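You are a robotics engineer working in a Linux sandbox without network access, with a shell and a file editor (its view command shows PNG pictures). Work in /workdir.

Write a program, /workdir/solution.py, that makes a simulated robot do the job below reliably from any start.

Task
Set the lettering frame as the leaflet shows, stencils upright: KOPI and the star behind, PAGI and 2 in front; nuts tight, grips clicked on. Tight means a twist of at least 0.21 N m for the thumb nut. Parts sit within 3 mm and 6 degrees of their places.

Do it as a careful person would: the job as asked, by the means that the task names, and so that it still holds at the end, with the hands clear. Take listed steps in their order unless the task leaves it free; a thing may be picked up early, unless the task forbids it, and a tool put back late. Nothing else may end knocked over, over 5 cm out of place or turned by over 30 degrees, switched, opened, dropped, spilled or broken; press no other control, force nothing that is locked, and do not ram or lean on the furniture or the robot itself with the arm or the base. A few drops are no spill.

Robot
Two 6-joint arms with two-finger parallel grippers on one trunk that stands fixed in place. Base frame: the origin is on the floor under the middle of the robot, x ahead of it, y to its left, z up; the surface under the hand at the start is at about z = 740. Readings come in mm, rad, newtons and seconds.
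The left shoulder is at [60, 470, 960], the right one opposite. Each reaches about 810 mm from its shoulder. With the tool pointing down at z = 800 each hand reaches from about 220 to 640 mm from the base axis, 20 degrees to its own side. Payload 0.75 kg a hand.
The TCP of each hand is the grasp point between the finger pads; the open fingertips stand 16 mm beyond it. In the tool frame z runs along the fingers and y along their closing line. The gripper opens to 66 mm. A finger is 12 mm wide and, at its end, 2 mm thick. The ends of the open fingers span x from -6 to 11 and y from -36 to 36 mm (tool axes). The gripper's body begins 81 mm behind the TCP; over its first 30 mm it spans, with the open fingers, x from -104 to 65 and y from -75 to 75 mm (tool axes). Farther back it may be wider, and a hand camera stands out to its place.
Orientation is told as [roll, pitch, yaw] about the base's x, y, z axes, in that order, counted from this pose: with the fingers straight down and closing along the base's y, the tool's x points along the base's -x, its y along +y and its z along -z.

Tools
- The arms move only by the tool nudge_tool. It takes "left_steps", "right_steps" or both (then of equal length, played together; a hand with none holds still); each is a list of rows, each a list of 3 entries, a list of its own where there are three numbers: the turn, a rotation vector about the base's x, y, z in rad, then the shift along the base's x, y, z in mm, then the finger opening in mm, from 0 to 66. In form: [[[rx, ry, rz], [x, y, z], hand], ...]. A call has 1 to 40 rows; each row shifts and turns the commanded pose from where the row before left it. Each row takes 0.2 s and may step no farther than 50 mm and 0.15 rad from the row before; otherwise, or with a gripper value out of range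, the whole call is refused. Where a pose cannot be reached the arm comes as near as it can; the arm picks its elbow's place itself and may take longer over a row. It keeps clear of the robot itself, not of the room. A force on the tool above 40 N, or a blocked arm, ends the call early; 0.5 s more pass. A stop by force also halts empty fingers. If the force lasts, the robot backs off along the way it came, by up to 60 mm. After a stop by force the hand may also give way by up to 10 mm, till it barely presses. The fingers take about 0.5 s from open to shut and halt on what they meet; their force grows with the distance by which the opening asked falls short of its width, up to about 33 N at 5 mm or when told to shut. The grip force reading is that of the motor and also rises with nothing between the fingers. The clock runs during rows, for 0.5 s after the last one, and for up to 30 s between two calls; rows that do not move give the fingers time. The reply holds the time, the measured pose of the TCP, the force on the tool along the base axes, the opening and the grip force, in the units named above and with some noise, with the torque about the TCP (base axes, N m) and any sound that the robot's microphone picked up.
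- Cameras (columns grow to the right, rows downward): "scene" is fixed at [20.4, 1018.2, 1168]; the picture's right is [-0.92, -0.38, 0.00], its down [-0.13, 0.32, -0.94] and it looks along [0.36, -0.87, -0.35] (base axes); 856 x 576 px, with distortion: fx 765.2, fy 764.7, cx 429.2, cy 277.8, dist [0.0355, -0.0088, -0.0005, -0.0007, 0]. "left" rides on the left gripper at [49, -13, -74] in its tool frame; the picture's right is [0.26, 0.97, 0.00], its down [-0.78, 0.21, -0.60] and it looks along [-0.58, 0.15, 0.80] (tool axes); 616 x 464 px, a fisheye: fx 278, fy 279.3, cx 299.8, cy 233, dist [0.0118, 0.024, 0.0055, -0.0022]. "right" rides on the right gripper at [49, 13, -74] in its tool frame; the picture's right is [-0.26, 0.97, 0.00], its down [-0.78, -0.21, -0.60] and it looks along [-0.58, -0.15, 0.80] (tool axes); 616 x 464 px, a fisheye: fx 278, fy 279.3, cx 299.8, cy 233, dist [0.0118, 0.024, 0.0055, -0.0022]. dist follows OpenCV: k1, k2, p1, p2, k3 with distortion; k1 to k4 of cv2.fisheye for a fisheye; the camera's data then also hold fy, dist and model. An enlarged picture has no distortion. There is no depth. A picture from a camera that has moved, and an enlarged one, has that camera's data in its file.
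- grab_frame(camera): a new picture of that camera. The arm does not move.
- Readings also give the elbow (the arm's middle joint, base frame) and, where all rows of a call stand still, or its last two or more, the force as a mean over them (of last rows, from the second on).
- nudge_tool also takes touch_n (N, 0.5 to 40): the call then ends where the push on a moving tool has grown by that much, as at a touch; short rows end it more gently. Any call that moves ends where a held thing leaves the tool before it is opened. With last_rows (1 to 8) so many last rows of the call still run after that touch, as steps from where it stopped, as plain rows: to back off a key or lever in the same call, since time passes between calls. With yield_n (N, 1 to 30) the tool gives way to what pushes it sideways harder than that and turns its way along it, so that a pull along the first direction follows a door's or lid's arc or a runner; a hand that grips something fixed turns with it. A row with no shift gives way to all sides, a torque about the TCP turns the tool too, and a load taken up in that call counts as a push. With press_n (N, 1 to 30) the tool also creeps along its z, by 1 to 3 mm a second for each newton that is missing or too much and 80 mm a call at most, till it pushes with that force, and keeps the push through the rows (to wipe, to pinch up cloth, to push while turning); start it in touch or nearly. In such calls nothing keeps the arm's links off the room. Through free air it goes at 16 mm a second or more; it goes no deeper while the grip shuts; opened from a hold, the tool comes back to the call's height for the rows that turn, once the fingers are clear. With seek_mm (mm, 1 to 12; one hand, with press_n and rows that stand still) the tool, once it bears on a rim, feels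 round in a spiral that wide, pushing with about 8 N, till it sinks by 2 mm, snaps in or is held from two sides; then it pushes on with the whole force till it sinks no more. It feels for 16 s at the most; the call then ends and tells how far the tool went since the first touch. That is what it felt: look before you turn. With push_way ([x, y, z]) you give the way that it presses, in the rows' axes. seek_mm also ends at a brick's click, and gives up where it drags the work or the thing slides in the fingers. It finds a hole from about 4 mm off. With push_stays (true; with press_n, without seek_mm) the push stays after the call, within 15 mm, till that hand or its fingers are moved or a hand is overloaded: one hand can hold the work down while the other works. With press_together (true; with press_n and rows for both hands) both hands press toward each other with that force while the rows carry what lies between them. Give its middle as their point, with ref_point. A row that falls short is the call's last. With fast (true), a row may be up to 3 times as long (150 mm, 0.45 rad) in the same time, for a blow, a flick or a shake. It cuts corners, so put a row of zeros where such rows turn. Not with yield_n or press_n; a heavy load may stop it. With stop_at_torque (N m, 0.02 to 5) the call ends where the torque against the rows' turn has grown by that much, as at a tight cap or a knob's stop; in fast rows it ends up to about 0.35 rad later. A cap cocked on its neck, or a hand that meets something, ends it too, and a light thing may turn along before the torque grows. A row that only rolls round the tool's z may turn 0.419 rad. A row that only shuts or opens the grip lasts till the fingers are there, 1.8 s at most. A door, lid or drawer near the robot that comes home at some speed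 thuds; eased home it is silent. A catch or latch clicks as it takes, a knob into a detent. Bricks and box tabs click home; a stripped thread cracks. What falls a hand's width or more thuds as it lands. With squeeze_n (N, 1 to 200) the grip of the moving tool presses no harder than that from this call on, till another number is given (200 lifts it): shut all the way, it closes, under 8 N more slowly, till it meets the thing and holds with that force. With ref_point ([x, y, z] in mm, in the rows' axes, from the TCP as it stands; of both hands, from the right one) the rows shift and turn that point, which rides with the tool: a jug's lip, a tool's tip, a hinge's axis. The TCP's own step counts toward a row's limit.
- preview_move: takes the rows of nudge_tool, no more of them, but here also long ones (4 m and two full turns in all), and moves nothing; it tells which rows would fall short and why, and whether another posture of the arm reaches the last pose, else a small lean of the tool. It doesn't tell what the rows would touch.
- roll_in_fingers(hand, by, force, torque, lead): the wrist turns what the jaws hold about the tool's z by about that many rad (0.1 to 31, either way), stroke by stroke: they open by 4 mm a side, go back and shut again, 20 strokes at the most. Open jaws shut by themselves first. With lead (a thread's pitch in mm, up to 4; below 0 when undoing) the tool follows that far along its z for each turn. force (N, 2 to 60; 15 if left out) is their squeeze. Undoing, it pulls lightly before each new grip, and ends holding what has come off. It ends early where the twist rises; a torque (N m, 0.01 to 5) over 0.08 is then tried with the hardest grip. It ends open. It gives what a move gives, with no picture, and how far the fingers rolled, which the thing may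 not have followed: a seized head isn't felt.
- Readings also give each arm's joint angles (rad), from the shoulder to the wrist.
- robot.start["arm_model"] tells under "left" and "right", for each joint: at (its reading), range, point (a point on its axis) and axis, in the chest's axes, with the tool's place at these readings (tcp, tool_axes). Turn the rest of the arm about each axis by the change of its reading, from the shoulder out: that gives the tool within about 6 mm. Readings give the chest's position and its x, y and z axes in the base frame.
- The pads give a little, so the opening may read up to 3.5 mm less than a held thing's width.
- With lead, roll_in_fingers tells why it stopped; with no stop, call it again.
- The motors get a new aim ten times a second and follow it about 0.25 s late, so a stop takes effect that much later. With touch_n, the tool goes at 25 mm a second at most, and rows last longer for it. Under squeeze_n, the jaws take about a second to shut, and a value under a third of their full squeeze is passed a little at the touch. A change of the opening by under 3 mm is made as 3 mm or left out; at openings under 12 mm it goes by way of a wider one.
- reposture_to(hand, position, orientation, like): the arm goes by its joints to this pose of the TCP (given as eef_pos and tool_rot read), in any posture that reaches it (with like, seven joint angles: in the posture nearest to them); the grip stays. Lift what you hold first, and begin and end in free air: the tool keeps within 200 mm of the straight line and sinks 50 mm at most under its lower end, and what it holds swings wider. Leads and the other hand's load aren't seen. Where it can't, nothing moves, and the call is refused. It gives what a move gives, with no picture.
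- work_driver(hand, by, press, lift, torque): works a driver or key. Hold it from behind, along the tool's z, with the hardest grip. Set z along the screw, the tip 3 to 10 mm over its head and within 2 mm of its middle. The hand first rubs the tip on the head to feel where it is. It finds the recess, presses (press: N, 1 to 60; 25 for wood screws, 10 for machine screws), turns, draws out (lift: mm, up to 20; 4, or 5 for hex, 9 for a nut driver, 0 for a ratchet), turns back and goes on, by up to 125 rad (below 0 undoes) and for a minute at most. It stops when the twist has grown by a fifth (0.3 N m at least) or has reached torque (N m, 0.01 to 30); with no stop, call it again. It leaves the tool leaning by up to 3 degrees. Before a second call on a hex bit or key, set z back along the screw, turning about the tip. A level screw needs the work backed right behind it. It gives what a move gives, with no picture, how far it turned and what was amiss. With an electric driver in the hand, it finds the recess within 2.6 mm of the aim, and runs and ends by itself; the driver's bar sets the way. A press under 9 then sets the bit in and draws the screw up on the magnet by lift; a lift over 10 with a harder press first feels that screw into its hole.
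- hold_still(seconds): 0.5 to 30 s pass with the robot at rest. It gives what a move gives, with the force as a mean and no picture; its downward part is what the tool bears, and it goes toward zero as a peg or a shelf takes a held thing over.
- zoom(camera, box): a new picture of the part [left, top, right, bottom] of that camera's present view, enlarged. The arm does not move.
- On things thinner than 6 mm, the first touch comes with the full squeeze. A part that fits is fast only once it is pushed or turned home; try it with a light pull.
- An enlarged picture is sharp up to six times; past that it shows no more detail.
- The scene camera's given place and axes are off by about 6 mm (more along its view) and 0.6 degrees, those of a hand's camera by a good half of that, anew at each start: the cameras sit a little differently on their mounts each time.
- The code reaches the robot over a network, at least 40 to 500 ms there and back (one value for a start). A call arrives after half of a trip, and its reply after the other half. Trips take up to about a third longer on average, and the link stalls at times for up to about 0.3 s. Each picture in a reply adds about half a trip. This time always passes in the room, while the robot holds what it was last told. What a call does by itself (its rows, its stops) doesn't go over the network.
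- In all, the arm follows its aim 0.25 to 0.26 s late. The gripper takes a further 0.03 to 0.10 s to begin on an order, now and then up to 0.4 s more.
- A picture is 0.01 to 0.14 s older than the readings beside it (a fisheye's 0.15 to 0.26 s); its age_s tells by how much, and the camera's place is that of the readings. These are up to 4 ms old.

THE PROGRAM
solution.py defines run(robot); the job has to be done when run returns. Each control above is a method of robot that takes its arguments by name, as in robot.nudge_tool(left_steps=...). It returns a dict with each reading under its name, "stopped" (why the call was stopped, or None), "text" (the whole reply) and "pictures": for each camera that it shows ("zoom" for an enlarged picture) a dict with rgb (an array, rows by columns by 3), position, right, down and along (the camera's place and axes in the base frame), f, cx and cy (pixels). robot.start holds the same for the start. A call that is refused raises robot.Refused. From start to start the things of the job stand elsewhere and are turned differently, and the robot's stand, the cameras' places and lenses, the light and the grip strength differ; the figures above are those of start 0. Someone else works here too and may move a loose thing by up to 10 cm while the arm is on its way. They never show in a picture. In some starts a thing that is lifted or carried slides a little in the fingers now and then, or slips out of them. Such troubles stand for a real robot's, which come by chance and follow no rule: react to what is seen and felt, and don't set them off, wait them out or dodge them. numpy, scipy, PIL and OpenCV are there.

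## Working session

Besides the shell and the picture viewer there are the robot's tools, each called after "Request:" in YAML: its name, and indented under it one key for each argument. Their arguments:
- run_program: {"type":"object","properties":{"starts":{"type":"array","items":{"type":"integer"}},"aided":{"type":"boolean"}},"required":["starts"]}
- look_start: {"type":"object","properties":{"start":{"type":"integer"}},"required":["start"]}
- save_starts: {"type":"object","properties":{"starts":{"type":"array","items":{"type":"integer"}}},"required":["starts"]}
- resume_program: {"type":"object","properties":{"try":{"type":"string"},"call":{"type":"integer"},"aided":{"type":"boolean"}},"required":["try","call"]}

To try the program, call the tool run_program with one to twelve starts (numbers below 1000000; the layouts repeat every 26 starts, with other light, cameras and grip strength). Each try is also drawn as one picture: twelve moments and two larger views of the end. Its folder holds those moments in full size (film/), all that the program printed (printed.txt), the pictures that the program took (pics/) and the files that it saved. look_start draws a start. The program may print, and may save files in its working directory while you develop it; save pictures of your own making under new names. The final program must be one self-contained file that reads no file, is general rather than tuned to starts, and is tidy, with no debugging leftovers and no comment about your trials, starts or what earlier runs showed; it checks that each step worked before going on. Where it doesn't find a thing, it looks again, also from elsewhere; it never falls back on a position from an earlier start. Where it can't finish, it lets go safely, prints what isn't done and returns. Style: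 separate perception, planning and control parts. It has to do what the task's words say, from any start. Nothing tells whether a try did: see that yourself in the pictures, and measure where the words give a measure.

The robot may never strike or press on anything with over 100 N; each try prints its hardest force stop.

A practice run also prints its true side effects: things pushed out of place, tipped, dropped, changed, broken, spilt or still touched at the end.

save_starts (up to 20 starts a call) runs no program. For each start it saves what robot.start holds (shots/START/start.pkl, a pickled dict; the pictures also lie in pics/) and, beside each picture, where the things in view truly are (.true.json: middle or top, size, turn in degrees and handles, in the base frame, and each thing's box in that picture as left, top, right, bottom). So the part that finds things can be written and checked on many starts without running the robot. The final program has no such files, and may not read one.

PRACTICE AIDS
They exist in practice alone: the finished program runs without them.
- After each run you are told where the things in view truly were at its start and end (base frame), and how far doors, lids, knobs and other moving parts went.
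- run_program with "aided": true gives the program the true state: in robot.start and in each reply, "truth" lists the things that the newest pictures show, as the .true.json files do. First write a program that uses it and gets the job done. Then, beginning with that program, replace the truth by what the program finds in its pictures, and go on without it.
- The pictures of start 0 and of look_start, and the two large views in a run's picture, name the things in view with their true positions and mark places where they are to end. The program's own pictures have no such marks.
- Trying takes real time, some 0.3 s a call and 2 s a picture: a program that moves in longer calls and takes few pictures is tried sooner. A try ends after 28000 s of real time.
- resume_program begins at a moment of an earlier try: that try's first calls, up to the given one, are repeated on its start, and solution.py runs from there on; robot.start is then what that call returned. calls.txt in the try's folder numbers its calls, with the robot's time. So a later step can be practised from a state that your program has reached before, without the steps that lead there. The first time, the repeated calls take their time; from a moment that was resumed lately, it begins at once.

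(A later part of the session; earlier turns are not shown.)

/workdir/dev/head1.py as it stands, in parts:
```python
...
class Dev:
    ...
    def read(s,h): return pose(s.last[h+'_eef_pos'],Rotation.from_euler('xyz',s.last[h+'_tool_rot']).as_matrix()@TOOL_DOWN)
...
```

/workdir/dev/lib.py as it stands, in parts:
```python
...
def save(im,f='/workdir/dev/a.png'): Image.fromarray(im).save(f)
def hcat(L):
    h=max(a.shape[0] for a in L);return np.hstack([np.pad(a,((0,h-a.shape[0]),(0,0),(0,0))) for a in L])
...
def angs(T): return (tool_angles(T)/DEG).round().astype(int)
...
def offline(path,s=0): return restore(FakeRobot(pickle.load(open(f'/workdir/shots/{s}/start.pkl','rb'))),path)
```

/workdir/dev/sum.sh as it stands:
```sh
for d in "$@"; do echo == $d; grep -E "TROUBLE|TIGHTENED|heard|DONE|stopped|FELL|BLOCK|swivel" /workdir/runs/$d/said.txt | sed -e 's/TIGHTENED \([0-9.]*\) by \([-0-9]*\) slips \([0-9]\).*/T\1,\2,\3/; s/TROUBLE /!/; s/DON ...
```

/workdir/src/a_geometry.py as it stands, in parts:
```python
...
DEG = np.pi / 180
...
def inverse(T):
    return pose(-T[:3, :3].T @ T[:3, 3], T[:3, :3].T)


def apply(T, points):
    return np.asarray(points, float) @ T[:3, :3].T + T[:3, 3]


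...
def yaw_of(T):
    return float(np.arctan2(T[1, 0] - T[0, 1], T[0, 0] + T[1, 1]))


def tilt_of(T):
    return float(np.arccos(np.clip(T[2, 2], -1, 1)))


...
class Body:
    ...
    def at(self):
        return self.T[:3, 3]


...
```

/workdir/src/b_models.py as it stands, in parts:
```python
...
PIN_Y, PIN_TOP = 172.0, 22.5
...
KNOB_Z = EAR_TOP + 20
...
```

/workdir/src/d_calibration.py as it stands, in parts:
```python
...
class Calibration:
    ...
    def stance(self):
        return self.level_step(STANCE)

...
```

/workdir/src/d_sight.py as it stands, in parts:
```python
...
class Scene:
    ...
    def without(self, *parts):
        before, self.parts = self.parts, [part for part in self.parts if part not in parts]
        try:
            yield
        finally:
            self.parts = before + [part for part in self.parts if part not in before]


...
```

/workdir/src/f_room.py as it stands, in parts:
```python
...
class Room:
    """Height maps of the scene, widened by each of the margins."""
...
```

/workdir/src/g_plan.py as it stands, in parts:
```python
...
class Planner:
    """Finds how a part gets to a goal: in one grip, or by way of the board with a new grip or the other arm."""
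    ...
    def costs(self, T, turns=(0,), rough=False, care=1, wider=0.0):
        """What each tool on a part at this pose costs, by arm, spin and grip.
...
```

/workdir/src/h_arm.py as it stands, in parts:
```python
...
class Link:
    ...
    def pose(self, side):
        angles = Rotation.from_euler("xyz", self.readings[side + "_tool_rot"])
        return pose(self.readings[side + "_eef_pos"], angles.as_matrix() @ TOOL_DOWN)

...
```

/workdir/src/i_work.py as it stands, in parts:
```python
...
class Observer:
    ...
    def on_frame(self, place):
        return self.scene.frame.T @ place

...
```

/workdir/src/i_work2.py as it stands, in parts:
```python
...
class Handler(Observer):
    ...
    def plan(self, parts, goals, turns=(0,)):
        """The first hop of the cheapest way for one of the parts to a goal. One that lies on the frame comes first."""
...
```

Request:
run_program:
  starts: [8,15,16,17]

```text
start 8: the program ran to its end; ended at 2673 s after 1538 calls; force stops 2, the hardest at 40 N; side effects: none; picture: runs/038_start8/film.png
truly, at the start (base frame, mm): letter k stencil middle [513.0, -212.0, 760.0], turned -90.0 degrees; letter o stencil middle [347.0, -284.0, 760.0], turned -90.0 degrees; letter p stencil middle [613.0, -130.0, 760.0], turned 140.0 degrees; letter i stencil middle [430.0, -212.0, 760.0], turned -90.0 degrees; star stencil middle [596.0, -284.0, 760.0], turned -90.0 degrees; letter p stencil middle [354.0, -149.0, 760.0], turned 177.0 degrees; letter a stencil middle [430.0, -284.0, 760.0], turned -90.0 degrees; letter g stencil middle [596.0, -212.0, 760.0], turned -90.0 degrees; letter i stencil middle [513.0, -140.0, 760.0], turned -90.0 degrees; number two stencil middle [347.0, -212.0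, 760.0], turned -90.0 degrees; clamp plate middle [471.0, 435.0, 765.0], turned 0.0 degrees; thumb nut middle [307.0, 244.0, 760.0], turned -168.0 degrees; thumb nut middle [365.0, 222.0, 760.0], turned 51.0 degrees; thumb nut middle [333.0, 308.0, 760.0], turned 135.0 degrees; thumb nut middle [295.0, -47.0, 751.0], turned -107.0 degrees; lifting grip middle [330.0, 128.0, 765.0], turned -125.0 degrees
truly, at the end (base frame, mm): letter k stencil middle [520.0, 190.0, 766.0], turned -90.0 degrees; letter o stencil middle [519.0, 146.0, 766.0], turned -90.0 degrees; letter p stencil middle [441.0, 190.0, 766.0], turned -90.0 degrees; letter i stencil middle [520.0, 56.0, 766.0], turned -90.0 degrees; star stencil middle [520.0, 12.0, 766.0], turned -90.0 degrees; letter p stencil middle [519.0, 101.0, 766.0], turned -90.0 degrees; letter a stencil middle [442.0, 146.0, 766.0], turned -90.0 degrees; letter g stencil middle [441.0, 101.0, 766.0], turned -90.0 degrees; letter i stencil middle [442.0, 57.0, 766.0], turned -90.0 degrees; number two stencil middle [443.0, 12.0, 766.0], turned -90.0 degrees; clamp plate middle [481.0, 101.0, 779.0], turned 90.0 degrees; thumb nut middle [415.0, -31.0, 792.0], turned -84.0 degrees; thumb nut middle [415.0, 233.0, 792.0], turned 116.0 degrees; thumb nut middle [547.0, 233.0, 792.0], turned 90.0 degrees; thumb nut middle [547.0, -31.0, 792.0], turned 23.0 degrees; lifting grip middle [481.0, 273.0, 782.0], turned -127.0 degrees
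FAILED OutOfReach('no grip reaches') ['tightening the nuts']
troubles 14 bugs 0 MB 568

start 15: the program ran to its end; ended at 2355 s after 1339 calls; force stops 0; side effects: none; picture: runs/038_start15/film.png
truly, at the start (base frame, mm): letter k stencil middle [513.0, -162.0, 760.0], turned -90.0 degrees; letter o stencil middle [347.0, -234.0, 760.0], turned -90.0 degrees; letter p stencil middle [610.0, -87.0, 760.0], turned 88.0 degrees; letter i stencil middle [430.0, -162.0, 760.0], turned -90.0 degrees; star stencil middle [596.0, -234.0, 760.0], turned -90.0 degrees; letter p stencil middle [347.0, -90.0, 760.0], turned -90.0 degrees; letter a stencil middle [430.0, -234.0, 760.0], turned -90.0 degrees; letter g stencil middle [596.0, -162.0, 760.0], turned -90.0 degrees; letter i stencil middle [513.0, -90.0, 760.0], turned -90.0 degrees; number two stencil middle [347.0, -162.0, 760.0], turned -90.0 degrees; clamp plate middle [471.0, 485.0, 765.0], turned 0.0 degrees; thumb nut middle [371.0, 241.0, 760.0], turned 70.0 degrees; thumb nut middle [370.0, 32.0, 760.0], turned 14.0 degrees; thumb nut middle [363.0, -21.0, 760.0], turned -86.0 degrees; thumb nut middle [362.0, 306.0, 760.0], turned 164.0 degrees; lifting grip middle [318.0, 261.0, 765.0], turned 94.0 degrees
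truly, at the end (base frame, mm): letter k stencil middle [535.0, 245.0, 766.0], turned -89.0 degrees; letter o stencil middle [535.0, 201.0, 766.0], turned -89.0 degrees; letter p stencil middle [458.0, 244.0, 766.0], turned -89.0 degrees; letter i stencil middle [537.0, 112.0, 766.0], turned -89.0 degrees; star stencil middle [538.0, 68.0, 766.0], turned -89.0 degrees; letter p stencil middle [536.0, 156.0, 766.0], turned -89.0 degrees; letter a stencil middle [457.0, 200.0, 766.0], turned -89.0 degrees; letter g stencil middle [458.0, 156.0, 766.0], turned -89.0 degrees; letter i stencil middle [458.0, 111.0, 766.0], turned -89.0 degrees; number two stencil middle [459.0, 67.0, 766.0], turned -89.0 degrees; clamp plate middle [498.0, 156.0, 779.0], turned 90.0 degrees; thumb nut middle [562.0, 288.0, 792.0], turned 113.0 degrees; thumb nut middle [433.0, 23.0, 792.0], turned 9.0 degrees; thumb nut middle [430.0, 287.0, 792.0], turned 46.0 degrees; lifting grip middle [495.0, 328.0, 782.0], turned 8.0 degrees; lifting grip middle [499.0, -16.0, 782.0], turned 12.0 degrees
OK troubles 0 bugs 0 MB 468

start 16: the program ran to its end; ended at 1854 s after 1095 calls; force stops 0; side effects: none; picture: runs/038_start16/film.png
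truly, at the start (base frame, mm): letter k stencil middle [513.0, -112.0, 760.0], turned -90.0 degrees; letter o stencil middle [347.0, -184.0, 760.0], turned -90.0 degrees; letter p stencil middle [613.0, -47.0, 760.0], turned -158.0 degrees; letter i stencil middle [430.0, -112.0, 760.0], turned -90.0 degrees; star stencil middle [596.0, -184.0, 760.0], turned -90.0 degrees; letter p stencil middle [347.0, -40.0, 760.0], turned -90.0 degrees; letter a stencil middle [430.0, -184.0, 760.0], turned -90.0 degrees; letter g stencil middle [596.0, -112.0, 760.0], turned -90.0 degrees; letter i stencil middle [520.0, -37.0, 760.0], turned 152.0 degrees; number two stencil middle [347.0, -112.0, 760.0], turned -90.0 degrees; clamp plate middle [471.0, 535.0, 765.0], turned 0.0 degrees; thumb nut middle [344.0, 351.0, 760.0], turned -174.0 degrees; thumb nut middle [323.0, 260.0, 760.0], turned 160.0 degrees; thumb nut middle [353.0, 178.0, 760.0], turned -90.0 degrees; thumb nut middle [288.0, 161.0, 754.0], turned -90.0 degrees; lifting grip middle [370.0, 404.0, 765.0], turned 67.0 degrees
truly, at the end (base frame, mm): letter k stencil middle [537.0, 295.0, 766.0], turned -90.0 degrees; letter o stencil middle [536.0, 250.0, 766.0], turned -90.0 degrees; letter p stencil middle [459.0, 295.0, 766.0], turned -90.0 degrees; letter i stencil middle [458.0, 161.0, 766.0], turned -90.0 degrees; star stencil middle [536.0, 116.0, 766.0], turned -90.0 degrees; letter p stencil middle [535.0, 206.0, 766.0], turned -90.0 degrees; letter a stencil middle [458.0, 250.0, 766.0], turned -90.0 degrees; letter g stencil middle [458.0, 206.0, 766.0], turned -89.0 degrees; letter i stencil middle [535.0, 162.0, 766.0], turned 90.0 degrees; number two stencil middle [458.0, 117.0,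 766.0], turned -90.0 degrees; clamp plate middle [497.0, 206.0, 779.0], turned 90.0 degrees; thumb nut middle [431.0, 338.0, 792.0], turned 128.0 degrees; thumb nut middle [563.0, 338.0, 792.0], turned -168.0 degrees; thumb nut middle [431.0, 74.0, 792.0], turned -151.0 degrees; lifting grip middle [497.0, 378.0, 782.0], turned -23.0 degrees; lifting grip middle [497.0, 34.0, 782.0], turned -171.0 degrees
OK troubles 4 bugs 0 MB 498

start 17: the program ran to its end; ended at 847 s after 506 calls; force stops 0; side effects: none; picture: runs/038_start17/film.png
truly, at the start (base frame, mm): letter k stencil middle [513.0, -262.0, 760.0], turned -90.0 degrees; letter o stencil middle [347.0, -334.0, 760.0], turned -90.0 degrees; letter p stencil middle [596.0, -190.0, 760.0], turned -90.0 degrees; letter i stencil middle [430.0, -262.0, 760.0], turned -90.0 degrees; star stencil middle [596.0, -334.0, 760.0], turned -90.0 degrees; letter p stencil middle [347.0, -190.0, 760.0], turned -90.0 degrees; letter a stencil middle [430.0, -334.0, 760.0], turned -90.0 degrees; letter g stencil middle [596.0, -262.0, 760.0], turned -90.0 degrees; letter i stencil middle [525.0, -178.0, 760.0], turned -166.0 degrees; number two stencil middle [347.0, -262.0, 760.0], turned -90.0 degrees; clamp plate middle [471.0, 385.0, 765.0], turned 0.0 degrees; thumb nut middle [308.0, -57.0, 760.0], turned -2.0 degrees; thumb nut middle [296.0, 143.0, 753.0], turned 101.0 degrees; thumb nut middle [314.0, 4.0, 760.0], turned -143.0 degrees; thumb nut middle [357.0, 78.0, 760.0], turned 176.0 degrees; lifting grip middle [353.0, 228.0, 772.0], turned -90.0 degrees
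truly, at the end (base frame, mm): letter k stencil middle [513.0, 139.0, 778.0], turned -92.0 degrees; letter o stencil middle [524.0, 94.0, 766.0], turned -92.0 degrees; letter p stencil middle [596.0, -190.0, 760.0], turned -90.0 degrees; letter i stencil middle [521.0, 5.0, 766.0], turned -92.0 degrees; star stencil middle [514.0, -39.0, 766.0], turned -92.0 degrees; letter p stencil middle [522.0, 49.0, 766.0], turned -92.0 degrees; letter a stencil middle [430.0, -334.0, 760.0], turned -90.0 degrees; letter g stencil middle [596.0, -262.0, 760.0], turned -90.0 degrees; letter i stencil middle [525.0, -178.0, 760.0], turned -166.0 degrees; number two stencil middle [347.0, -262.0, 760.0], turned -90.0 degrees; clamp plate middle [471.0, 385.0, 765.0], turned 0.0 degrees; thumb nut middle [339.0, 112.0, 760.0], turned 72.0 degrees; thumb nut middle [296.0, 143.0, 753.0], turned 102.0 degrees; thumb nut middle [395.0, 259.0, 760.0], turned 162.0 degrees; thumb nut middle [331.0, 188.0, 760.0], turned 27.0 degrees; lifting grip middle [345.0, 254.0, 772.0], turned -93.0 degrees
FAILED OutOfReach('no grip reaches') ['bringing the frame within reach']
troubles 17 bugs 0 MB 719
```

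```bash
cd /workdir; sh dev/sum.sh 038_start8 038_start15 038_start16 038_start17; awk '/CHECKPOINT s2/{f=1} f' runs/038_start17/said.txt | grep -v "sign " | cut -c1-190 | awk '/^pick K/{f=1} f' | head -70
```

```text
== 038_start8
#|#|#|#|#|#| T0.31,144,4| T0.36,80,1| T0.35,90,1| T0.32,130,1| T0.32,5,3| T0.38,44,1| T0.33,2,1| T0.37,5,1| stopped: stopped in row 6 (right hand): force on tool passed its limit at 40 N (readings are from after stop| stopped: stopped in row 4 (right hand): force on tool passed its limit at 40 N (readings are from after stop| BLOCKED? 1 [1.7 2.1 8.6] [-13.3 -8.2 2. ]| BLOCKED? 2 [2.6 1.5 9.6] [-9.7 -7.2 0.6]| BLOCKED? 3 [ 2.5 3.2 10. ] [-10.7 -7.8 0.6]|!tighten hand was stopped t 2242.9| BLOCKED? 1 [2.8 2.9 8.8] [-0.5 -0.9 2.6]| BLOCKED? 2 [ 3.7 3.1 10. ] [2.2 1.3 1.8]| BLOCKED? 3 [2.5 2.2 6.7] [2.3 1.7 1.1]|!tighten hand was stopped t 2265.1| T0.48,5,1| T0.38,2,1| T0.38,2,1| T0.38,5,1|#| ['heard: snap'] t 2426.3|!set_grip no grip reaches t 2429.9|!set_grip no grip reaches t 2432.7|!set_grip no grip reaches t 2434.8|!set_grip no grip reaches t 2481.8|!set_grip no grip reaches t 2508.8|!set_grip no grip reaches t 2511.1|!set_grip no grip reaches t 2513.4|!set_grip no grip reaches t 2560.9|!set_grip no grip reaches t 2589.4|!set_grip no grip reaches t 2591.6|!set_grip no grip reaches t 2593.7|!set_grip no grip reaches t 2640.5| j.work_through(step);say('#
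== 038_start15
#|#|#|#|#|#| T0.35,134,1| T0.39,107,1| T0.34,124,1| T0.33,112,1| T0.32,2,1| T0.32,43,1| T0.39,5,1| T0.33,6,1| T0.37,6,1| T0.42,5,1| T0.38,1,1| T0.33,6,1|#| ['heard: snap'] t 2304.2| ['heard: snap'] t 2347.1|#|#
== 038_start16
#|#|#|!set_stencil stencil has not sunk into its pocket t 232.7|!set_stencil stencil has not sunk into its pocket t 340.4|!set_stencil stencil has not sunk into its pocket t 406.8|#|#|!set_nut part is not where it was t 497.9| swivels [45.9 30.2 37.1 25.2 21.9 25.7 21.7]|#| T0.37,121,1| T0.33,138,1| T0.33,126,1| T0.39,105,1| T0.40,2,1| T0.46,17,1| T0.37,1,1| T0.32,2,1|#| ['heard: snap'] t 1808.7| ['heard: snap'] t 1844.2|#|#
== 038_start17
#|#|!set_stencil stencil has not sunk into its pocket t 150.9|!set_stencil no grip reaches t 158.1|!set_stencil no grip reaches t 160.3|!set_stencil no grip reaches t 208.4|!set_stencil part is not where it was t 267.6|!set_stencil no grip reaches t 326.3|!set_stencil no grip reaches t 331.2|!set_stencil no grip reaches t 333.1|!set_stencil no grip reaches t 375.8|!set_stencil part is not where it was t 473.1|!set_stencil no grip reaches t 485.1|!set_stencil no grip reaches t 490.0|!set_stencil no grip reaches t 532.5|!set_stencil part is not where it was t 615.2|!set_stencil no grip reaches t 756.6|!set_stencil no grip reaches t 767.9|!set_stencil no grip reaches t 814.4| j.work_through(step);say('#
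pick K [ 492.3 -272.   759.7] right 52 [-95  -1   0] skew 0 cost 7.5 last False t 259.2
  seen 0.1 [0. 0. 0.] view 49
TROUBLE set_stencil the part is not where it was t 267.6
  found [('K', [420, -285, 760], 0)] of ['K']
pick K [ 420.3 -285.2  760. ] right 52 [84  0  0] skew 0 cost 7.4 last False t 279.7
  seen 0.84 [ 0.1  0.5 -1.1] view 53
  miss [-0.8  0.9 -0.6] opening 50.8 grip force 33.1
  grip 0.81 [-0.3  0.1 -0.3] [-0.8  0.   0.2] view 54 True 0.93 62 [-0.4 -0.2 -0.4]
  place [363. -31. 760.] [113   0  -1] hover miss [ 0.5 -0.3 -0.1] end miss [-0.3 -0.1  0.4] [1.  1.9 3.7]
  lies 0.84 [-0.5 -0.1 -0.3]
pick K [362.5 -31.1 759.7] left 52 [-68   8   0] skew 0 cost 3.6 last True t 300.1
  seen 0.87 [ 0.2  0.3 -0.1] view 56
  miss [ 0.5  0.2 -0.3] opening 50.8 grip force 33.2
  grip 0.72 [-1.4 -0.1 -0.1] [ 0.2 -0.6  0.3] view 57 True 0.99 97 [-0.1  0.1 -0. ]
  place [555.5 134.7 768. ] [-95   7   0] hover miss [ 0.1  0.9 -1.3] end miss [0.6 0.3 1.6] [-4.   2.6  4.3]
  place [555.5 134.7 768. ] [-95   7   0] hover miss [ 0.1  0.9 -1.3] end miss [-0.8 -0.1 -1.3] [ 3.3 -1.8  3.2]
  seated K 0.8 [-0.5  0.5  0.9] [ 0.7 -0.2  0.4] slide [ 0.4 -0.2 -0.3] view 58
TROUBLE set_stencil no grip reaches t 326.3
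TROUBLE set_stencil no grip reaches t 331.2
TROUBLE set_stencil no grip reaches t 333.1
TROUBLE set_stencil no grip reaches t 375.8
shortfall 61.909675953156125
pick nut [366.3  80.5 759.6] left 27.5 [-122    0    0] skew 0 cost 3.4 last True t 375.8
  seen 0.84 [-0.1 -0.8  0.1] view 76
  miss [-0.5  0.7  0.3] opening 26.7 grip force 32.5
  grip 0.81 [ 0.1 -0.   0.2] [-0.2 -1.6  0.1] view 77 False 0.73 24 [ 0.  -0.1  0.1]
  place [359.  163.  760.1] [ 0 -1  0] hover miss [-0.   0.1 -1. ] end miss [ 1.2 -0.5 -0.2] [ 0.8 -1.4  1.9]
  lies 0.82 [ 0.7  0.  -0.1]
pick nut [316.5   9.9 759.9] left 27.5 [54 -5 -1] skew 0 cost 3.6 last True t 403.8
  seen 0.73 [0.  0.3 0.1] view 79
  miss [-1.5 -0.4  0.3] opening 26.7 grip force 33.3
  grip 0.77 [-0.1  0.1 -0.3] [ 0.  -1.7  0.3] view 80 False 0.79 23 [ 0.2 -0.   0.2]
  place [422.  256.  760.1] [ 0 -2  0] hover miss [-0.1  0.6  0.7] end miss [-2.8  1.8  0.5] [-3.1  2.8  8. ]
  lies 0.68 [-2.4  2.2  0.2]
pick nut [305.6 -49.8 759.7] left 27.5 [-74   8   0] skew 0 cost 3.8 last True t 422.9
  seen 0.84 [-0.3 -0.4  0.4] view 82
  miss [0.7 0.4 0.1] opening 26.7 grip force 33.2
  grip 0.85 [0.1 0.1 0.6] [-0.  -0.7  0. ] view 83 True 0.94 51 [ 0.2 -0.1  0.1]
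  place [351.  117.  760.1] [0 7 0] hover miss [ 0.3  0.8 -1.1] end miss [ 0.4 -1.   0. ] [ 0.8 -1.   2.1]
  lies 0.85 [-0.  -1.1  0.1]
  dragged [-15.   -5.5  -0.    0.    0.    0.3] [ 14.5 -11.2  -5.7] 30.0
  dragged [-6.7 -5.3 -0.   0.   0.  -1.1] [12.9 -7.6 -4.3] 30.0
  dragged [-1.7 -2.4 -0.   0.   0.  -1.9] [ 5.2  2.1 -4.6] 30.0
  frame [-2.3  4.1  0.   0.   0.   2.4]
pick * [537.2 -41.3 766.7] left 52 [109 -34   7] skew 24 cost 9.0 last True t 466.4
  seen 0.35 [0. 0. 0.] view 87
TROUBLE set_stencil the part is not where it was t 473.1
  [90] left ok 0.87 173 29 [ 0.6 -0.6  0.5] [-0.3 -0.3  0. ]
  found [('*', [511, -33, 767], 14)] of ['*']
TROUBLE set_stencil no grip reaches t 485.1
TROUBLE set_stencil no grip reaches t 490.0
TROUBLE set_stencil no grip reaches t 532.5
shortfall 61.68104669431932
pick grip [375.5 230.7 772.3] left 27.5 [2 0 0] skew 0 cost 3.3 last True t 532.5
  seen 0.82 [ 0.2 -0.6  0.3] view 107
  miss [-1.2  0.6 -1. ] opening 26.5 grip force 33.5
  grip 0.78 [ 0.7 -0.2 -1.8] [ 0.4 -0.   0.1] view 108 True 0.94 46 [ 0.2 -0.2  0.2]
  place [368. 259. 772.] [ 0 -1  1] hover miss [-0.7 -0.5 -1.2] end miss [-1.6  0.7  2.3] [-3.5  1.8 11.7]
  place [368. 259. 772.] [ 0 -1  1] hover miss [-0.7 -0.5 -1.2] end miss [-1.2  0.5  2.2] [-8.7  5.7 16.8]
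  place [368. 259. 772.] [0 0 1] hover miss [-0.7 -0.5 -1.2] end miss [ 1.7 -1.5  2.3] [-7.1  4.4 10.9]
  place [368. 259. 772.] [0 0 0] hover miss [-0.7 -0.5 -1.2] end miss [ 2.1 -1.6  2.3] [ 2.  -2.6 11.1]
  lies 0.76 [ 2.5 -1.7  0.6]
pick nut [359.6 162.7 759.8] left 27.5 [-90   0   0] skew 0 cost 3.6 last True t 563.5
  seen 0.79 [ 0.2 -0.5  0.2] view 110
  miss [-0.6  0.6 -1.1] opening 26.7 grip force 32.7
  grip 0.82 [-0.2 -0.2 -0.5] [-0.2 -2.4  0.1] view 111 True 0.85 69 [-0.1  0.1  0. ]
  place [349.  193.  760.1] [ 0 -2 -1] hover miss [ 0.6 -0.2 -1.1] end miss [ 1.3 -0.9  0.7] [ 0.6 -1.5  2.1]
  lies 0.77 [ 1.2 -0.3  0.1]
  dragged [-16.   -6.1  -0.    0.    0.   -0.9] [12.  -9.  -6.8] 30.0
  dragged [-6.6 -6.  -0.   0.   0.  -1.4] [12.6 -6.6 -4.4] 29.8
```

```bash
cd /workdir && sed -n 1,6p runs/038_start8/said.txt | grep -E "grip|nut" | cut -c1-220;  awk '/CHECKPOINT s7/{f=1} f' runs/038_start8/said.txt | grep -v "  press" | cut -c1-190 | head -60
```

```text
  found [('grip', [339, 145, 766], 82)] of ['grip', 'grip']
  found [('nut', [289, -26, 751], 29), ('nut', [327, 263, 760], 1), ('nut', [383, 236, 760], 0), ('nut', [359, 325, 760], 0)] of ['nut', 'nut', 'nut', 'nut']
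  found [('grip', [331, -356, 760], 179)] of ['grip']
CHECKPOINT s7 t 2369.3
pick grip [338.8 145.7 765.6] left 27.5 [-130   29    0] skew 0 cost 8.1 last False t 2369.3
  seen 0.79 [ 3.5 -4.5  0. ] view 159
  miss [-0.1  0.4  0.4] opening 26.5 grip force 30.1
  grip 0.55 [ 0.9  0.1 -1.3] [ 0.1 -0.   0.2] view 160 True 0.86 193 [ 0.7 -0.1  0.1]
  place [364. 172. 772.] [-135  -53    0] hover miss [ 0.5 -0.6 -0.7] end miss [ 1.  -2.1  1.7] [-1.8  4.1  4.8]
  place [364. 172. 772.] [-135  -53    1] hover miss [ 0.5 -0.6 -0.7] end miss [-1.   1.2  1.7] [ 2.8 -6.8 -1.2]
  place [364. 172. 772.] [-135  -52    0] hover miss [ 0.5 -0.6 -0.7] end miss [-0.2  0.4  2. ] [-3.5  5.9  6.2]
  lies 0.82 [0.7 0.4 0.2]
pick grip [364.7 172.4 772.2] left 27.5 [15  0  0] skew 0 cost 3.0 last True t 2396.1
  seen 0.79 [ 0.1 -0.4  0.2] view 162
  miss [-1.2  0.1 -1.6] opening 26.4 grip force 30.3
  grip 0.55 [ 0.2  0.2 -2.1] [ 0.1 -0.4 -0.1] view 163 True 0.56 35
  post 0.53 [-0.4 -1.   0. ]
  pin [0. 0.] [0.6 0.4 7.4] [ 0.8  0.2 -0.7] [-0.6  0.5 -8.4] [ 2.7 -1.4  2.1]
   ['heard: snap'] t 2426.3
TROUBLE set_grip no grip reaches t 2429.9
TROUBLE set_grip no grip reaches t 2432.7
TROUBLE set_grip no grip reaches t 2434.8
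TROUBLE set_grip no grip reaches t 2481.8
shortfall 63.92738999538278
  SURPRISE [-1.1  4.2 -0.9  0.   0.  -0.1]
  dragged [-10.2  -3.4   0.    0.    0.    0.6] [14.3 -9.7 -7. ] 28.1
  dragged [-4.7 -5.6 -0.   0.   0.   0. ] [15.  -8.  -6.4] 28.1
  dragged [ 2.6 -0.3 -0.   0.   0.  -2.4] [ 1.9  5.  -4.5] 28.1
  frame [-2.5  2.9  0.   0.   0.   1.9]
TROUBLE set_grip no grip reaches t 2508.8
TROUBLE set_grip no grip reaches t 2511.1
TROUBLE set_grip no grip reaches t 2513.4
TROUBLE set_grip no grip reaches t 2560.9
shortfall 63.8436505216755
  dragged [-13.9  -5.3   0.    0.    0.   -0.6] [12.9 -9.2 -7.4] 28.1
  dragged [-8.6 -6.5 -0.   0.   0.  -1. ] [12.8 -3.9 -4.6] 27.9
  dragged [ 0.5 -3.3 -0.  -0.   0.  -1.7] [ 7.4  3.8 -4.1] 28.1
  frame [-0.2  5.5  0.   0.   0.   1.6]
TROUBLE set_grip no grip reaches t 2589.4
TROUBLE set_grip no grip reaches t 2591.6
TROUBLE set_grip no grip reaches t 2593.7
TROUBLE set_grip no grip reaches t 2640.5
Traceback (most recent call last):
  File "solution.py", line 3155, in run
    try: main(j);print('OK',end=' ')
         ~~~~^^^
  File "solution.py", line 3152, in main
    j.work_through(step);say('DONE',name);checkpoint(j,'s%d'%(k+1));dump()
    ~~~~~~~~~~~~~~^^^^^^
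  File "solution.py", line 2871, in work_through
    return step()
  File "solution.py", line 3102, in set_grips
    self.attempt(self.set_grip, seat, self.link.snaps)
    ~~~~~~~~~~~~^^^^^^^^^^^^^^^^^^^^^^^^^^^^^^^^^^^^^^
  File "solution.py", line 2858, in attempt
    return step(*arguments)
  File "solution.py", line 3086, in set_grip
    hop = self.bring(knobs, [(self.on_frame(seat), 0)])
  File "solution.py", line 2471, in bring
    hop = self.plan(parts, goals, turns)
  File "solution.py", line 2377, in plan
    raise OutOfReach("no grip reaches")
<run_path>.OutOfReach: no grip reaches
```

```bash
cd /workdir && sed -n 1,30p runs/038_start17/said.txt | cut -c1-220; ls runs/038_start8/film runs/038_start8/pics | head -40 | paste -sd' '; python3 - <<'E'
exec(open('/workdir/dev/lib.py').read())
ims=[np.array(Image.open(f'/workdir/runs/038_start8/pics/000_{c}.png').convert('RGB')) for c in ('scene','left','right')]
save(hcat(ims))
E
```

```text
  found [('I', [410, -265, 760], 0), ('I', [511, -189, 760], 0), ('*', [568, -351, 760], 0), ('7', [487, -344, 760], 0), ('P', [333, -186, 760], 0), ('2', [327, -258, 760], 0), ('K', [493, -272, 760], 0), ('A', [403, -33
  found [('plate', [506, 377, 765], 0)] of ['plate']
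  found [('grip', [375, 231, 772], 0), ('grip', [280, -108, 760], 0)] of ['grip', 'grip']
  found [('nut', [306, -50, 760], 0), ('nut', [366, 80, 760], 0), ('nut', [311, 150, 752], 53), ('nut', [317, 10, 760], 4)] of ['nut', 'nut', 'nut', 'nut']
DONE finding the frame and the parts
CHECKPOINT s1 t 44.0
shortfall 61.90870681723118
DONE bringing the frame within reach
CHECKPOINT s2 t 44.0
pick I [ 409.5 -264.7  760. ] right 52 [85 45  0] skew 0 cost 7.3 last True t 44.0
  seen 0.81 [-0.8  1.4 -0.5] view 14
  sign I [1.9 1.9] I [ 1.9  1.9 20. ]
  miss [0.6 0.1 0.9] opening 50.8 grip force 32.9
  grip 0.67 [-0.9 -0.4  0.3] [0.5 1.1 0.2] view 15 True 0.94 109 [0.  0.4 0.8]
  place [543.1   2.3 768. ] [85 46  0] hover miss [-0.3  0.1 -1. ] end miss [0.5 0.3 2.3] [-5.6 -4.1  3.9]
  place [543.1   2.3 768. ] [86 47  0] hover miss [-0.3  0.1 -1. ] end miss [0.  1.  1.3] [ 9.1  6.7 -1.2]
  place [543.1   2.3 768. ] [85 46  0] hover miss [-0.3  0.1 -1. ] end miss [-1.1  0.7 -0.7] [ 0.5  2.8 -0.6]
  sign I [89.6 89.6] K [19.  19.6 20.3]
  seated I 0.74 [-0.3 -0.1 -0.5] [-0.1  0.4  0.6] slide [-1.2  0.1 -0.1] view 16
pick P [ 332.9 -186.   760. ] right 40 [-5  0  0] skew 0 cost 8.0 last False t 78.1
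  seen 0.79 [-0.7  0.7 -0.2] view 17
  sign P [  2.9 143.1] P [ 2.9 62.1 75.3]
  miss [-1.  -0.5 -0.6] opening 38.8 grip force 33.1
  grip 0.79 [-1.2  0.1  0.4] [-0.7  0.  -0.2] view 18 True 1.0 53 [-0.3 -0.3 -0.2]
  place [ 352. -108.  760.] [ 0  0 -1] hover miss [ 0.6 -0.6 -0.4] end miss [ 0.4 -0.   0. ] [-3.1 -4.7  3.7]
  lies 0.8 [ 0.3 -0.2 -0.1]
pick P [ 352.3 -108.2  759.9] left 52 [ 90 -30   0] skew 0 cost 4.5 last True t 98.4
  seen 0.87 [-0.2 -0.8 -0.2] view 20
  sign P [  4.  144.1] P [ 4.  63.5 78.4]
  miss [-1.  -0.1 -1. ] opening 50.8 grip force 32.9
runs/038_start8/film: 00_0s.png 01_47s.png 02_143s.png 03_233s.png 04_374s.png 05_580s.png 06_891s.png 07_1101s.png 08_1361s.png 09_1684s.png 10_2296s.png 11_2673s.png  runs/038_start8/pics: 000_left.json 000_left.png 000_right.json 000_right.png 000_scene.json 000_scene.png 004_left.json 004_left.png 006_left.json 006_left.png 009_left.json 009_left.png 011_left.json 011_left.png 014_left.json 014_left.png 016_left.json 016_left.png 020_right.json 020_right.png 023_right.json 023_right.png 025_right.json 025_right.png 028_right.json
```

View /workdir/dev/a.png

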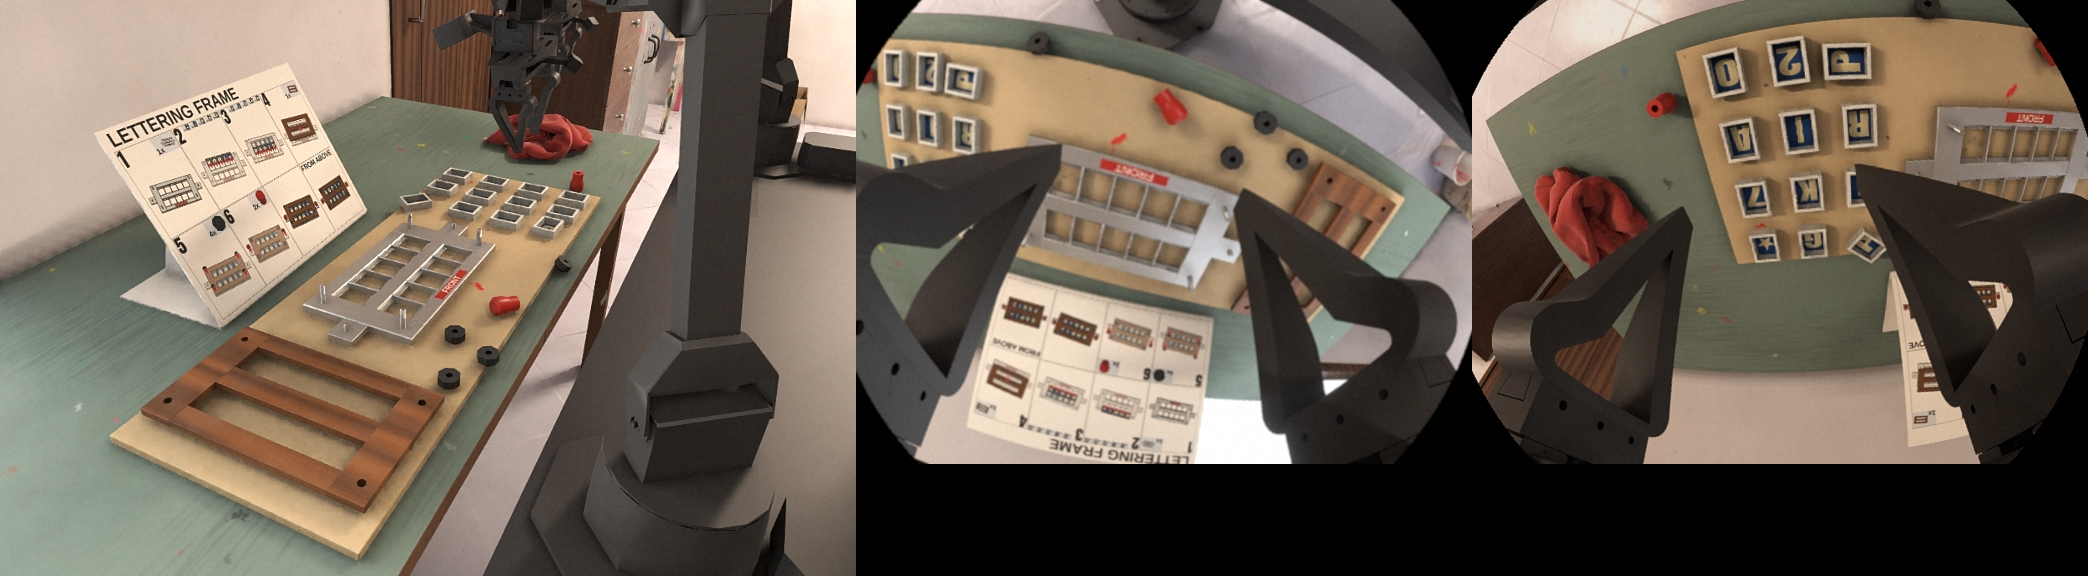

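```bash
cd /workdir && cat > dev/t17.py <<'E'
exec(open('/workdir/dev/lib.py').read())
j=offline('/workdir/runs/038_start8/s7.ckpt',8)
p=[p for p in j.scene.loose if p.name=='grip'];p=min(p,key=lambda p:p.at[1]);print(p.at,apply(inverse(j.scene.bench.T),p.at),tilt_of(p.T)/DEG,j.calibration.stance[:3,3],yaw_of(j.scene.bench.T)/DEG)
with j.scene.without(p):
    for kf in (j.scene.kept_free,j.scene.kept_free[:1]):
        j.scene.kept_free=kf
        P=Planner(p,Room(j.scene),j.reaches)
        for rough in (True,False):
            c=P.costs(p.T,rough=rough);print(rough,np.isfinite(c).sum((1,2)),c.min(1)[1].round(1))
        h=P.plan([(j.on_frame(pose((0,-PIN_Y,KNOB_Z))),0)],(0,),[],90);print(h and (h.side,angs(h.pick),angs(h.place),h.cost))
E
python3 dev/t17.py; sed -n 30,75p runs/038_start17/said.txt | grep -v "sign " | cut -c1-200
```

```text
[ 330.57 -356.16  760.1 ] [-135.86 -482.84    8.1 ] 179.40924937100377 [-0.12 47.84  0.  ] -5.0
True [  0 271] [0.2 0.  0.1 0.3 0.6 0.9 1.4 2.  inf inf inf inf inf inf inf inf inf inf inf inf inf inf inf inf inf inf inf inf inf inf inf inf inf inf inf inf inf inf inf inf inf 1.2
 0.9 0.6 0.4 0.2 0.1 0. ]
False [0 0] [inf inf inf inf inf inf inf inf inf inf inf inf inf inf inf inf inf inf inf inf inf inf inf inf inf inf inf inf inf inf inf inf inf inf inf inf inf inf inf inf inf inf
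 inf inf inf inf inf inf]
None
True [  0 271] [0.2 0.  0.1 0.3 0.6 0.9 1.4 2.  inf inf inf inf inf inf inf inf inf inf inf inf inf inf inf inf inf inf inf inf inf inf inf inf inf inf inf inf inf inf inf inf inf 1.2
 0.9 0.6 0.4 0.2 0.1 0. ]
False [  0 242] [0.2 0.  0.1 0.3 0.6 0.9 1.4 2.  inf inf inf inf inf inf inf inf inf inf inf inf inf inf inf inf inf inf inf inf inf inf inf inf inf inf inf inf inf inf inf inf inf inf
 1.2 0.6 0.4 0.2 0.1 0. ]
('right', array([-29, -45,   1]), array([120,  52,   0]), np.float64(14.57220432886615))
  miss [-1.  -0.1 -1. ] opening 50.8 grip force 32.9
  grip 0.82 [-0.6  0.4  0.5] [ 0.7 -0.6  0.1] view 21 True 0.98 156 [-0.1  0.1 -0. ]
  place [546.1  46.5 768. ] [ 85 -31   0] hover miss [ 0.4 -0.5  0.3] end miss [ 1.4 -0.9  2.6] [ 1.5 -0.5  2.3]
  place [546.1  46.5 768. ] [ 85 -30   1] hover miss [ 0.4 -0.5  0.3] end miss [-0.3  0.1  0.4] [ 7.9 -5.5 -2. ]
  seated P 0.83 [-0.8 -0.8 -1.5] [ 0.6 -0.1  0.1] slide [ 0.1  0.2 -0.1] view 22
pick * [ 567.7 -350.8  760. ] right 52 [-95 -23   0] skew 0 cost 7.3 last True t 125.7
  seen 0.85 [-0.1  0.2 -0.7] view 23
  miss [ 0.8 -0.6 -0. ] opening 50.8 grip force 32.7
  grip 0.77 [-0.  -0.2  1.5] [-0.1 -0.7 -0.1] view 24 True 0.99 135 [-0.3  0.2  0.5]
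  place [539.5 -42.2 774. ] [-95 -24   1] hover miss [-0.4 -0.6 -1.2] end miss [2.  0.1 4.6] [2.5 0.8 2.3]
  place [539.5 -42.2 774. ] [-95 -24   0] hover miss [-0.4 -0.6 -1.2] end miss [-2.4 -0.9 -3. ] [-3.1 -2.4  1.3]
  seated * 0.77 [-3.8  0.3  0. ] [-1.2  6.4 -0.3] slide [-0.1 -0.5 -0. ] view 25
TROUBLE set_stencil the stencil has not sunk into its pocket t 150.9
TROUBLE set_stencil no grip reaches t 158.1
TROUBLE set_stencil no grip reaches t 160.3
TROUBLE set_stencil no grip reaches t 208.4
pick O [ 320.3 -329.1  759.9] right 40 [-5  0  0] skew 0 cost 7.8 last False t 208.4
  seen 0.75 [-0.3  0.2 -0.6] view 43
  miss [-1.  -0.5 -0.9] opening 38.8 grip force 33.3
  grip 0.81 [-0.2  0.1  0.4] [-0.5  0.  -0.3] view 44 True 0.89 51 [-0.7  0.  -0.4]
  place [363. -30. 760.] [0 0 0] hover miss [1.  0.7 1.4] end miss [1.5 1.7 3. ] [0.9 2.  2.5]
  place [363. -30. 760.] [0 0 0] hover miss [1.  0.7 1.4] end miss [-0.2 -0.5  0.2] [4.4 5.3 2.7]
  lies 0.79 [-0.2 -0.4  0.1]
pick O [362.8 -30.4 760.1] left 52 [ 90 -15   0] skew 0 cost 3.9 last True t 237.1
  seen 0.81 [-0.  -0.4 -0.3] view 46
  miss [ 0.1 -0.5  0.9] opening 50.8 grip force 33.7
  grip 0.87 [-0.5  0.1  0.7] [ 0.1  1.5 -0.3] view 47 True 0.98 143 [ 0.4 -0.1 -0. ]
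  place [551.4  90.1 768. ] [ 84 -14  -1] hover miss [-0.2 -0.7  0.2] end miss [ 1.6 -2.   2.8] [ 0.8 -0.2  2.4]
  place [551.4  90.1 768. ] [ 85 -14   0] hover miss [-0.2 -0.7  0.2] end miss [-1.1  1.1 -1.1] [11.4 -8.1 -0.8]
  seated O 0.85 [-0.7  0.9 -0.7] [-0.9 -0.8  0.3] slide [ 0.1 -0.1 -0.2] view 48
pick K [ 492.3 -272.   759.7] right 52 [-95  -1   0] skew 0 cost 7.5 last False t 259.2
  seen 0.1 [0. 0. 0.] view 49
TROUBLE set_stencil the part is not where it was t 267.6
  found [('K', [420, -285, 760], 0)] of ['K']
pick K [ 420.3 -285.2  760. ] right 52 [84  0  0] skew 0 cost 7.4 last False t 279.7
  seen 0.84 [ 0.1  0.5 -1.1] view 53
  miss [-0.8  0.9 -0.6] opening 50.8 grip force 33.1
  grip 0.81 [-0.3  0.1 -0.3] [-0.8  0.   0.2] view 54 True 0.93 62 [-0.4 -0.2 -0.4]
  place [363. -31. 760.] [113   0  -1] hover miss [ 0.5 -0.3 -0.1] end miss [-0.3 -0.1  0.4] [1.  1.9 3.7]
```

```bash
cd /workdir && awk '/t 563.5/{f=1} f' runs/038_start17/said.txt | sed -n 8,60p | cut -c1-200; grep -n -B12 -A12 "stopped in row 6" runs/038_start8/said.txt | cut -c1-170
```

```text
  dragged [-6.6 -6.  -0.   0.   0.  -1.4] [12.6 -6.6 -4.4] 29.8
  dragged [ 4.8  0.2 -0.  -0.   0.  -1.2] [-1.6 10.   0.2] 30.0
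  dragged [ 4.6  0.7 -0.  -0.  -0.  -0.3] [-3.6 11.2  5.2] 30.0
  frame [-4.6  1.7  0.   0.   0.   1.7]
pick * [510.3 -34.4 766.7] right 52 [88 45 14] skew 0 cost 14.1 last False t 607.0
  seen 0.32 [0. 0. 0.] view 115
TROUBLE set_stencil the part is not where it was t 615.2
  found [] of ['*']
  found [] of ['*']
  found [] of ['*']
  found [] of ['*']
  found [('*', [483, -35, 765], 14)] of ['*']
TROUBLE set_stencil no grip reaches t 756.6
TROUBLE set_stencil no grip reaches t 767.9
TROUBLE set_stencil no grip reaches t 814.4
Traceback (most recent call last):
  File "solution.py", line 3155, in run
    try: main(j);print('OK',end=' ')
         ~~~~^^^
  File "solution.py", line 3152, in main
    j.work_through(step);say('DONE',name);checkpoint(j,'s%d'%(k+1));dump()
    ~~~~~~~~~~~~~~^^^^^^
  File "solution.py", line 2871, in work_through
    return step()
  File "solution.py", line 2994, in set_row
    self.attempt(self.set_stencil, *todo[0])
    ~~~~~~~~~~~~^^^^^^^^^^^^^^^^^^^^^^^^^^^^
  File "solution.py", line 2858, in attempt
    return step(*arguments)
  File "solution.py", line 2976, in set_stencil
    hop = self.bring(parts, [(moved(self.on_frame(pocket), Z * rise), cost)
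  File "solution.py", line 2471, in bring
    hop = self.plan(parts, goals, turns)
  File "solution.py", line 2377, in plan
    raise OutOfReach("no grip reaches")
<run_path>.OutOfReach: no grip reaches

  dragged [19.9  9.2  0.  -0.  -0.   0.2] [-15.3  10.9   5.3] 30.0
  dragged [ 5.7  6.2  0.  -0.  -0.   2.6] [-14.6   8.    3. ] 30.0
  dragged [ 5.6  6.1  0.   0.  -0.   2.3] [-4.6 -4.4  2.4] 30.0
  dragged [ 5.7  5.9  0.   0.  -0.   2. ] [-4.7 -9.4 -3.1] 30.0
  frame [-6.6 -8.5  0.   0.   0.  -2.2]
439-    43 h39.75 tw 0.29 w26.9 [ 0.   0.3 -0.2] 
440-    47 h39.74 tw 0.37 w26.9 [ 0.   0.3 -0.2] 
441-  TIGHTENED 0.37 by 5 slips 1 t 2174.7
442-  nut seen [75.8 51.7 74.8 49.9 27.7 26.5] [-0.2 -2.3  1.3  0.3 -0.7  1.1] view 143 slide [-6.5 -1.5 -1. ]
443-swing right 30 90
444-  sighted [80.1 79.5] [ 0.4 -1.9  0.6  0.6 -0.2  3.2] change [-0.1  1.6  0. ] view 144 True slide [-7.1  2.1 -0.5]
445-    41 h39.67 tw 0.03 w26.9 [ 0.1 -0.  -0.2] 
446-    55 h39.63 tw 0.08 w27.0 [-0.5 -0.3 -0.2] 
447-    69 h39.58 tw 0.14 w27.0 [-0.2 -0.3 -0.2] 
448-    73 h39.56 tw 0.13 w27.0 [-0.3 -0.2 -0.1] 
449-    77 h39.55 tw 0.14 w27.0 [-0.3 -0.1 -0.1] 
450-    81 h39.53 tw 0.12 w27.0 [-0.4 -0.2 -0.3] 
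451:  stopped: stopped in row 6 (right hand): the force on the tool passed its limit at 40 N (the readings are from after the stop); the commanded pose is now the measure
452-    95 h39.49 tw 0.05 w27.3 [-3.6  1.8 14.3] gave
453-  sighted [82.6 81.8] [-0.1 -1.9  0.8  0.7 -0.4  3.9] change [-0.3 -5.4  0. ] view 146 True slide [-9.4 -2.4 -2. ]
454-  stopped: stopped in row 4 (right hand): the force on the tool passed its limit at 40 N (the readings are from after the stop); the commanded pose is now the measure
455-  dragged [ 6.7 -4.1 -0.   0.   0.  -2. ] [-1.9 -0.8 -4.8] 27.0
456-  sighted [71.5 65.9] [ 0.3 -1.7  0.6  0.8 -0.2  1.6] change [-0.1 -1.   0. ] view 147 True slide [-8.4 -1.6 -0.7]
457-  BLOCKED? 1 [1.7 2.1 8.6] [-13.3  -8.2   2. ]
458-  BLOCKED? 2 [2.6 1.5 9.6] [-9.7 -7.2  0.6]
459-  BLOCKED? 3 [ 2.5  3.2 10. ] [-10.7  -7.8   0.6]
460-TROUBLE tighten the hand was stopped t 2242.9
461-swing right 30 90
462-  SURPRISE [ 1.5  4.5  1.7  0.2 -0.2  0.2]
463-  [149] right NOT PLACED 0.5 89 6 [-0.  -0.1 -0.1] [-0.  0.  0.]
```

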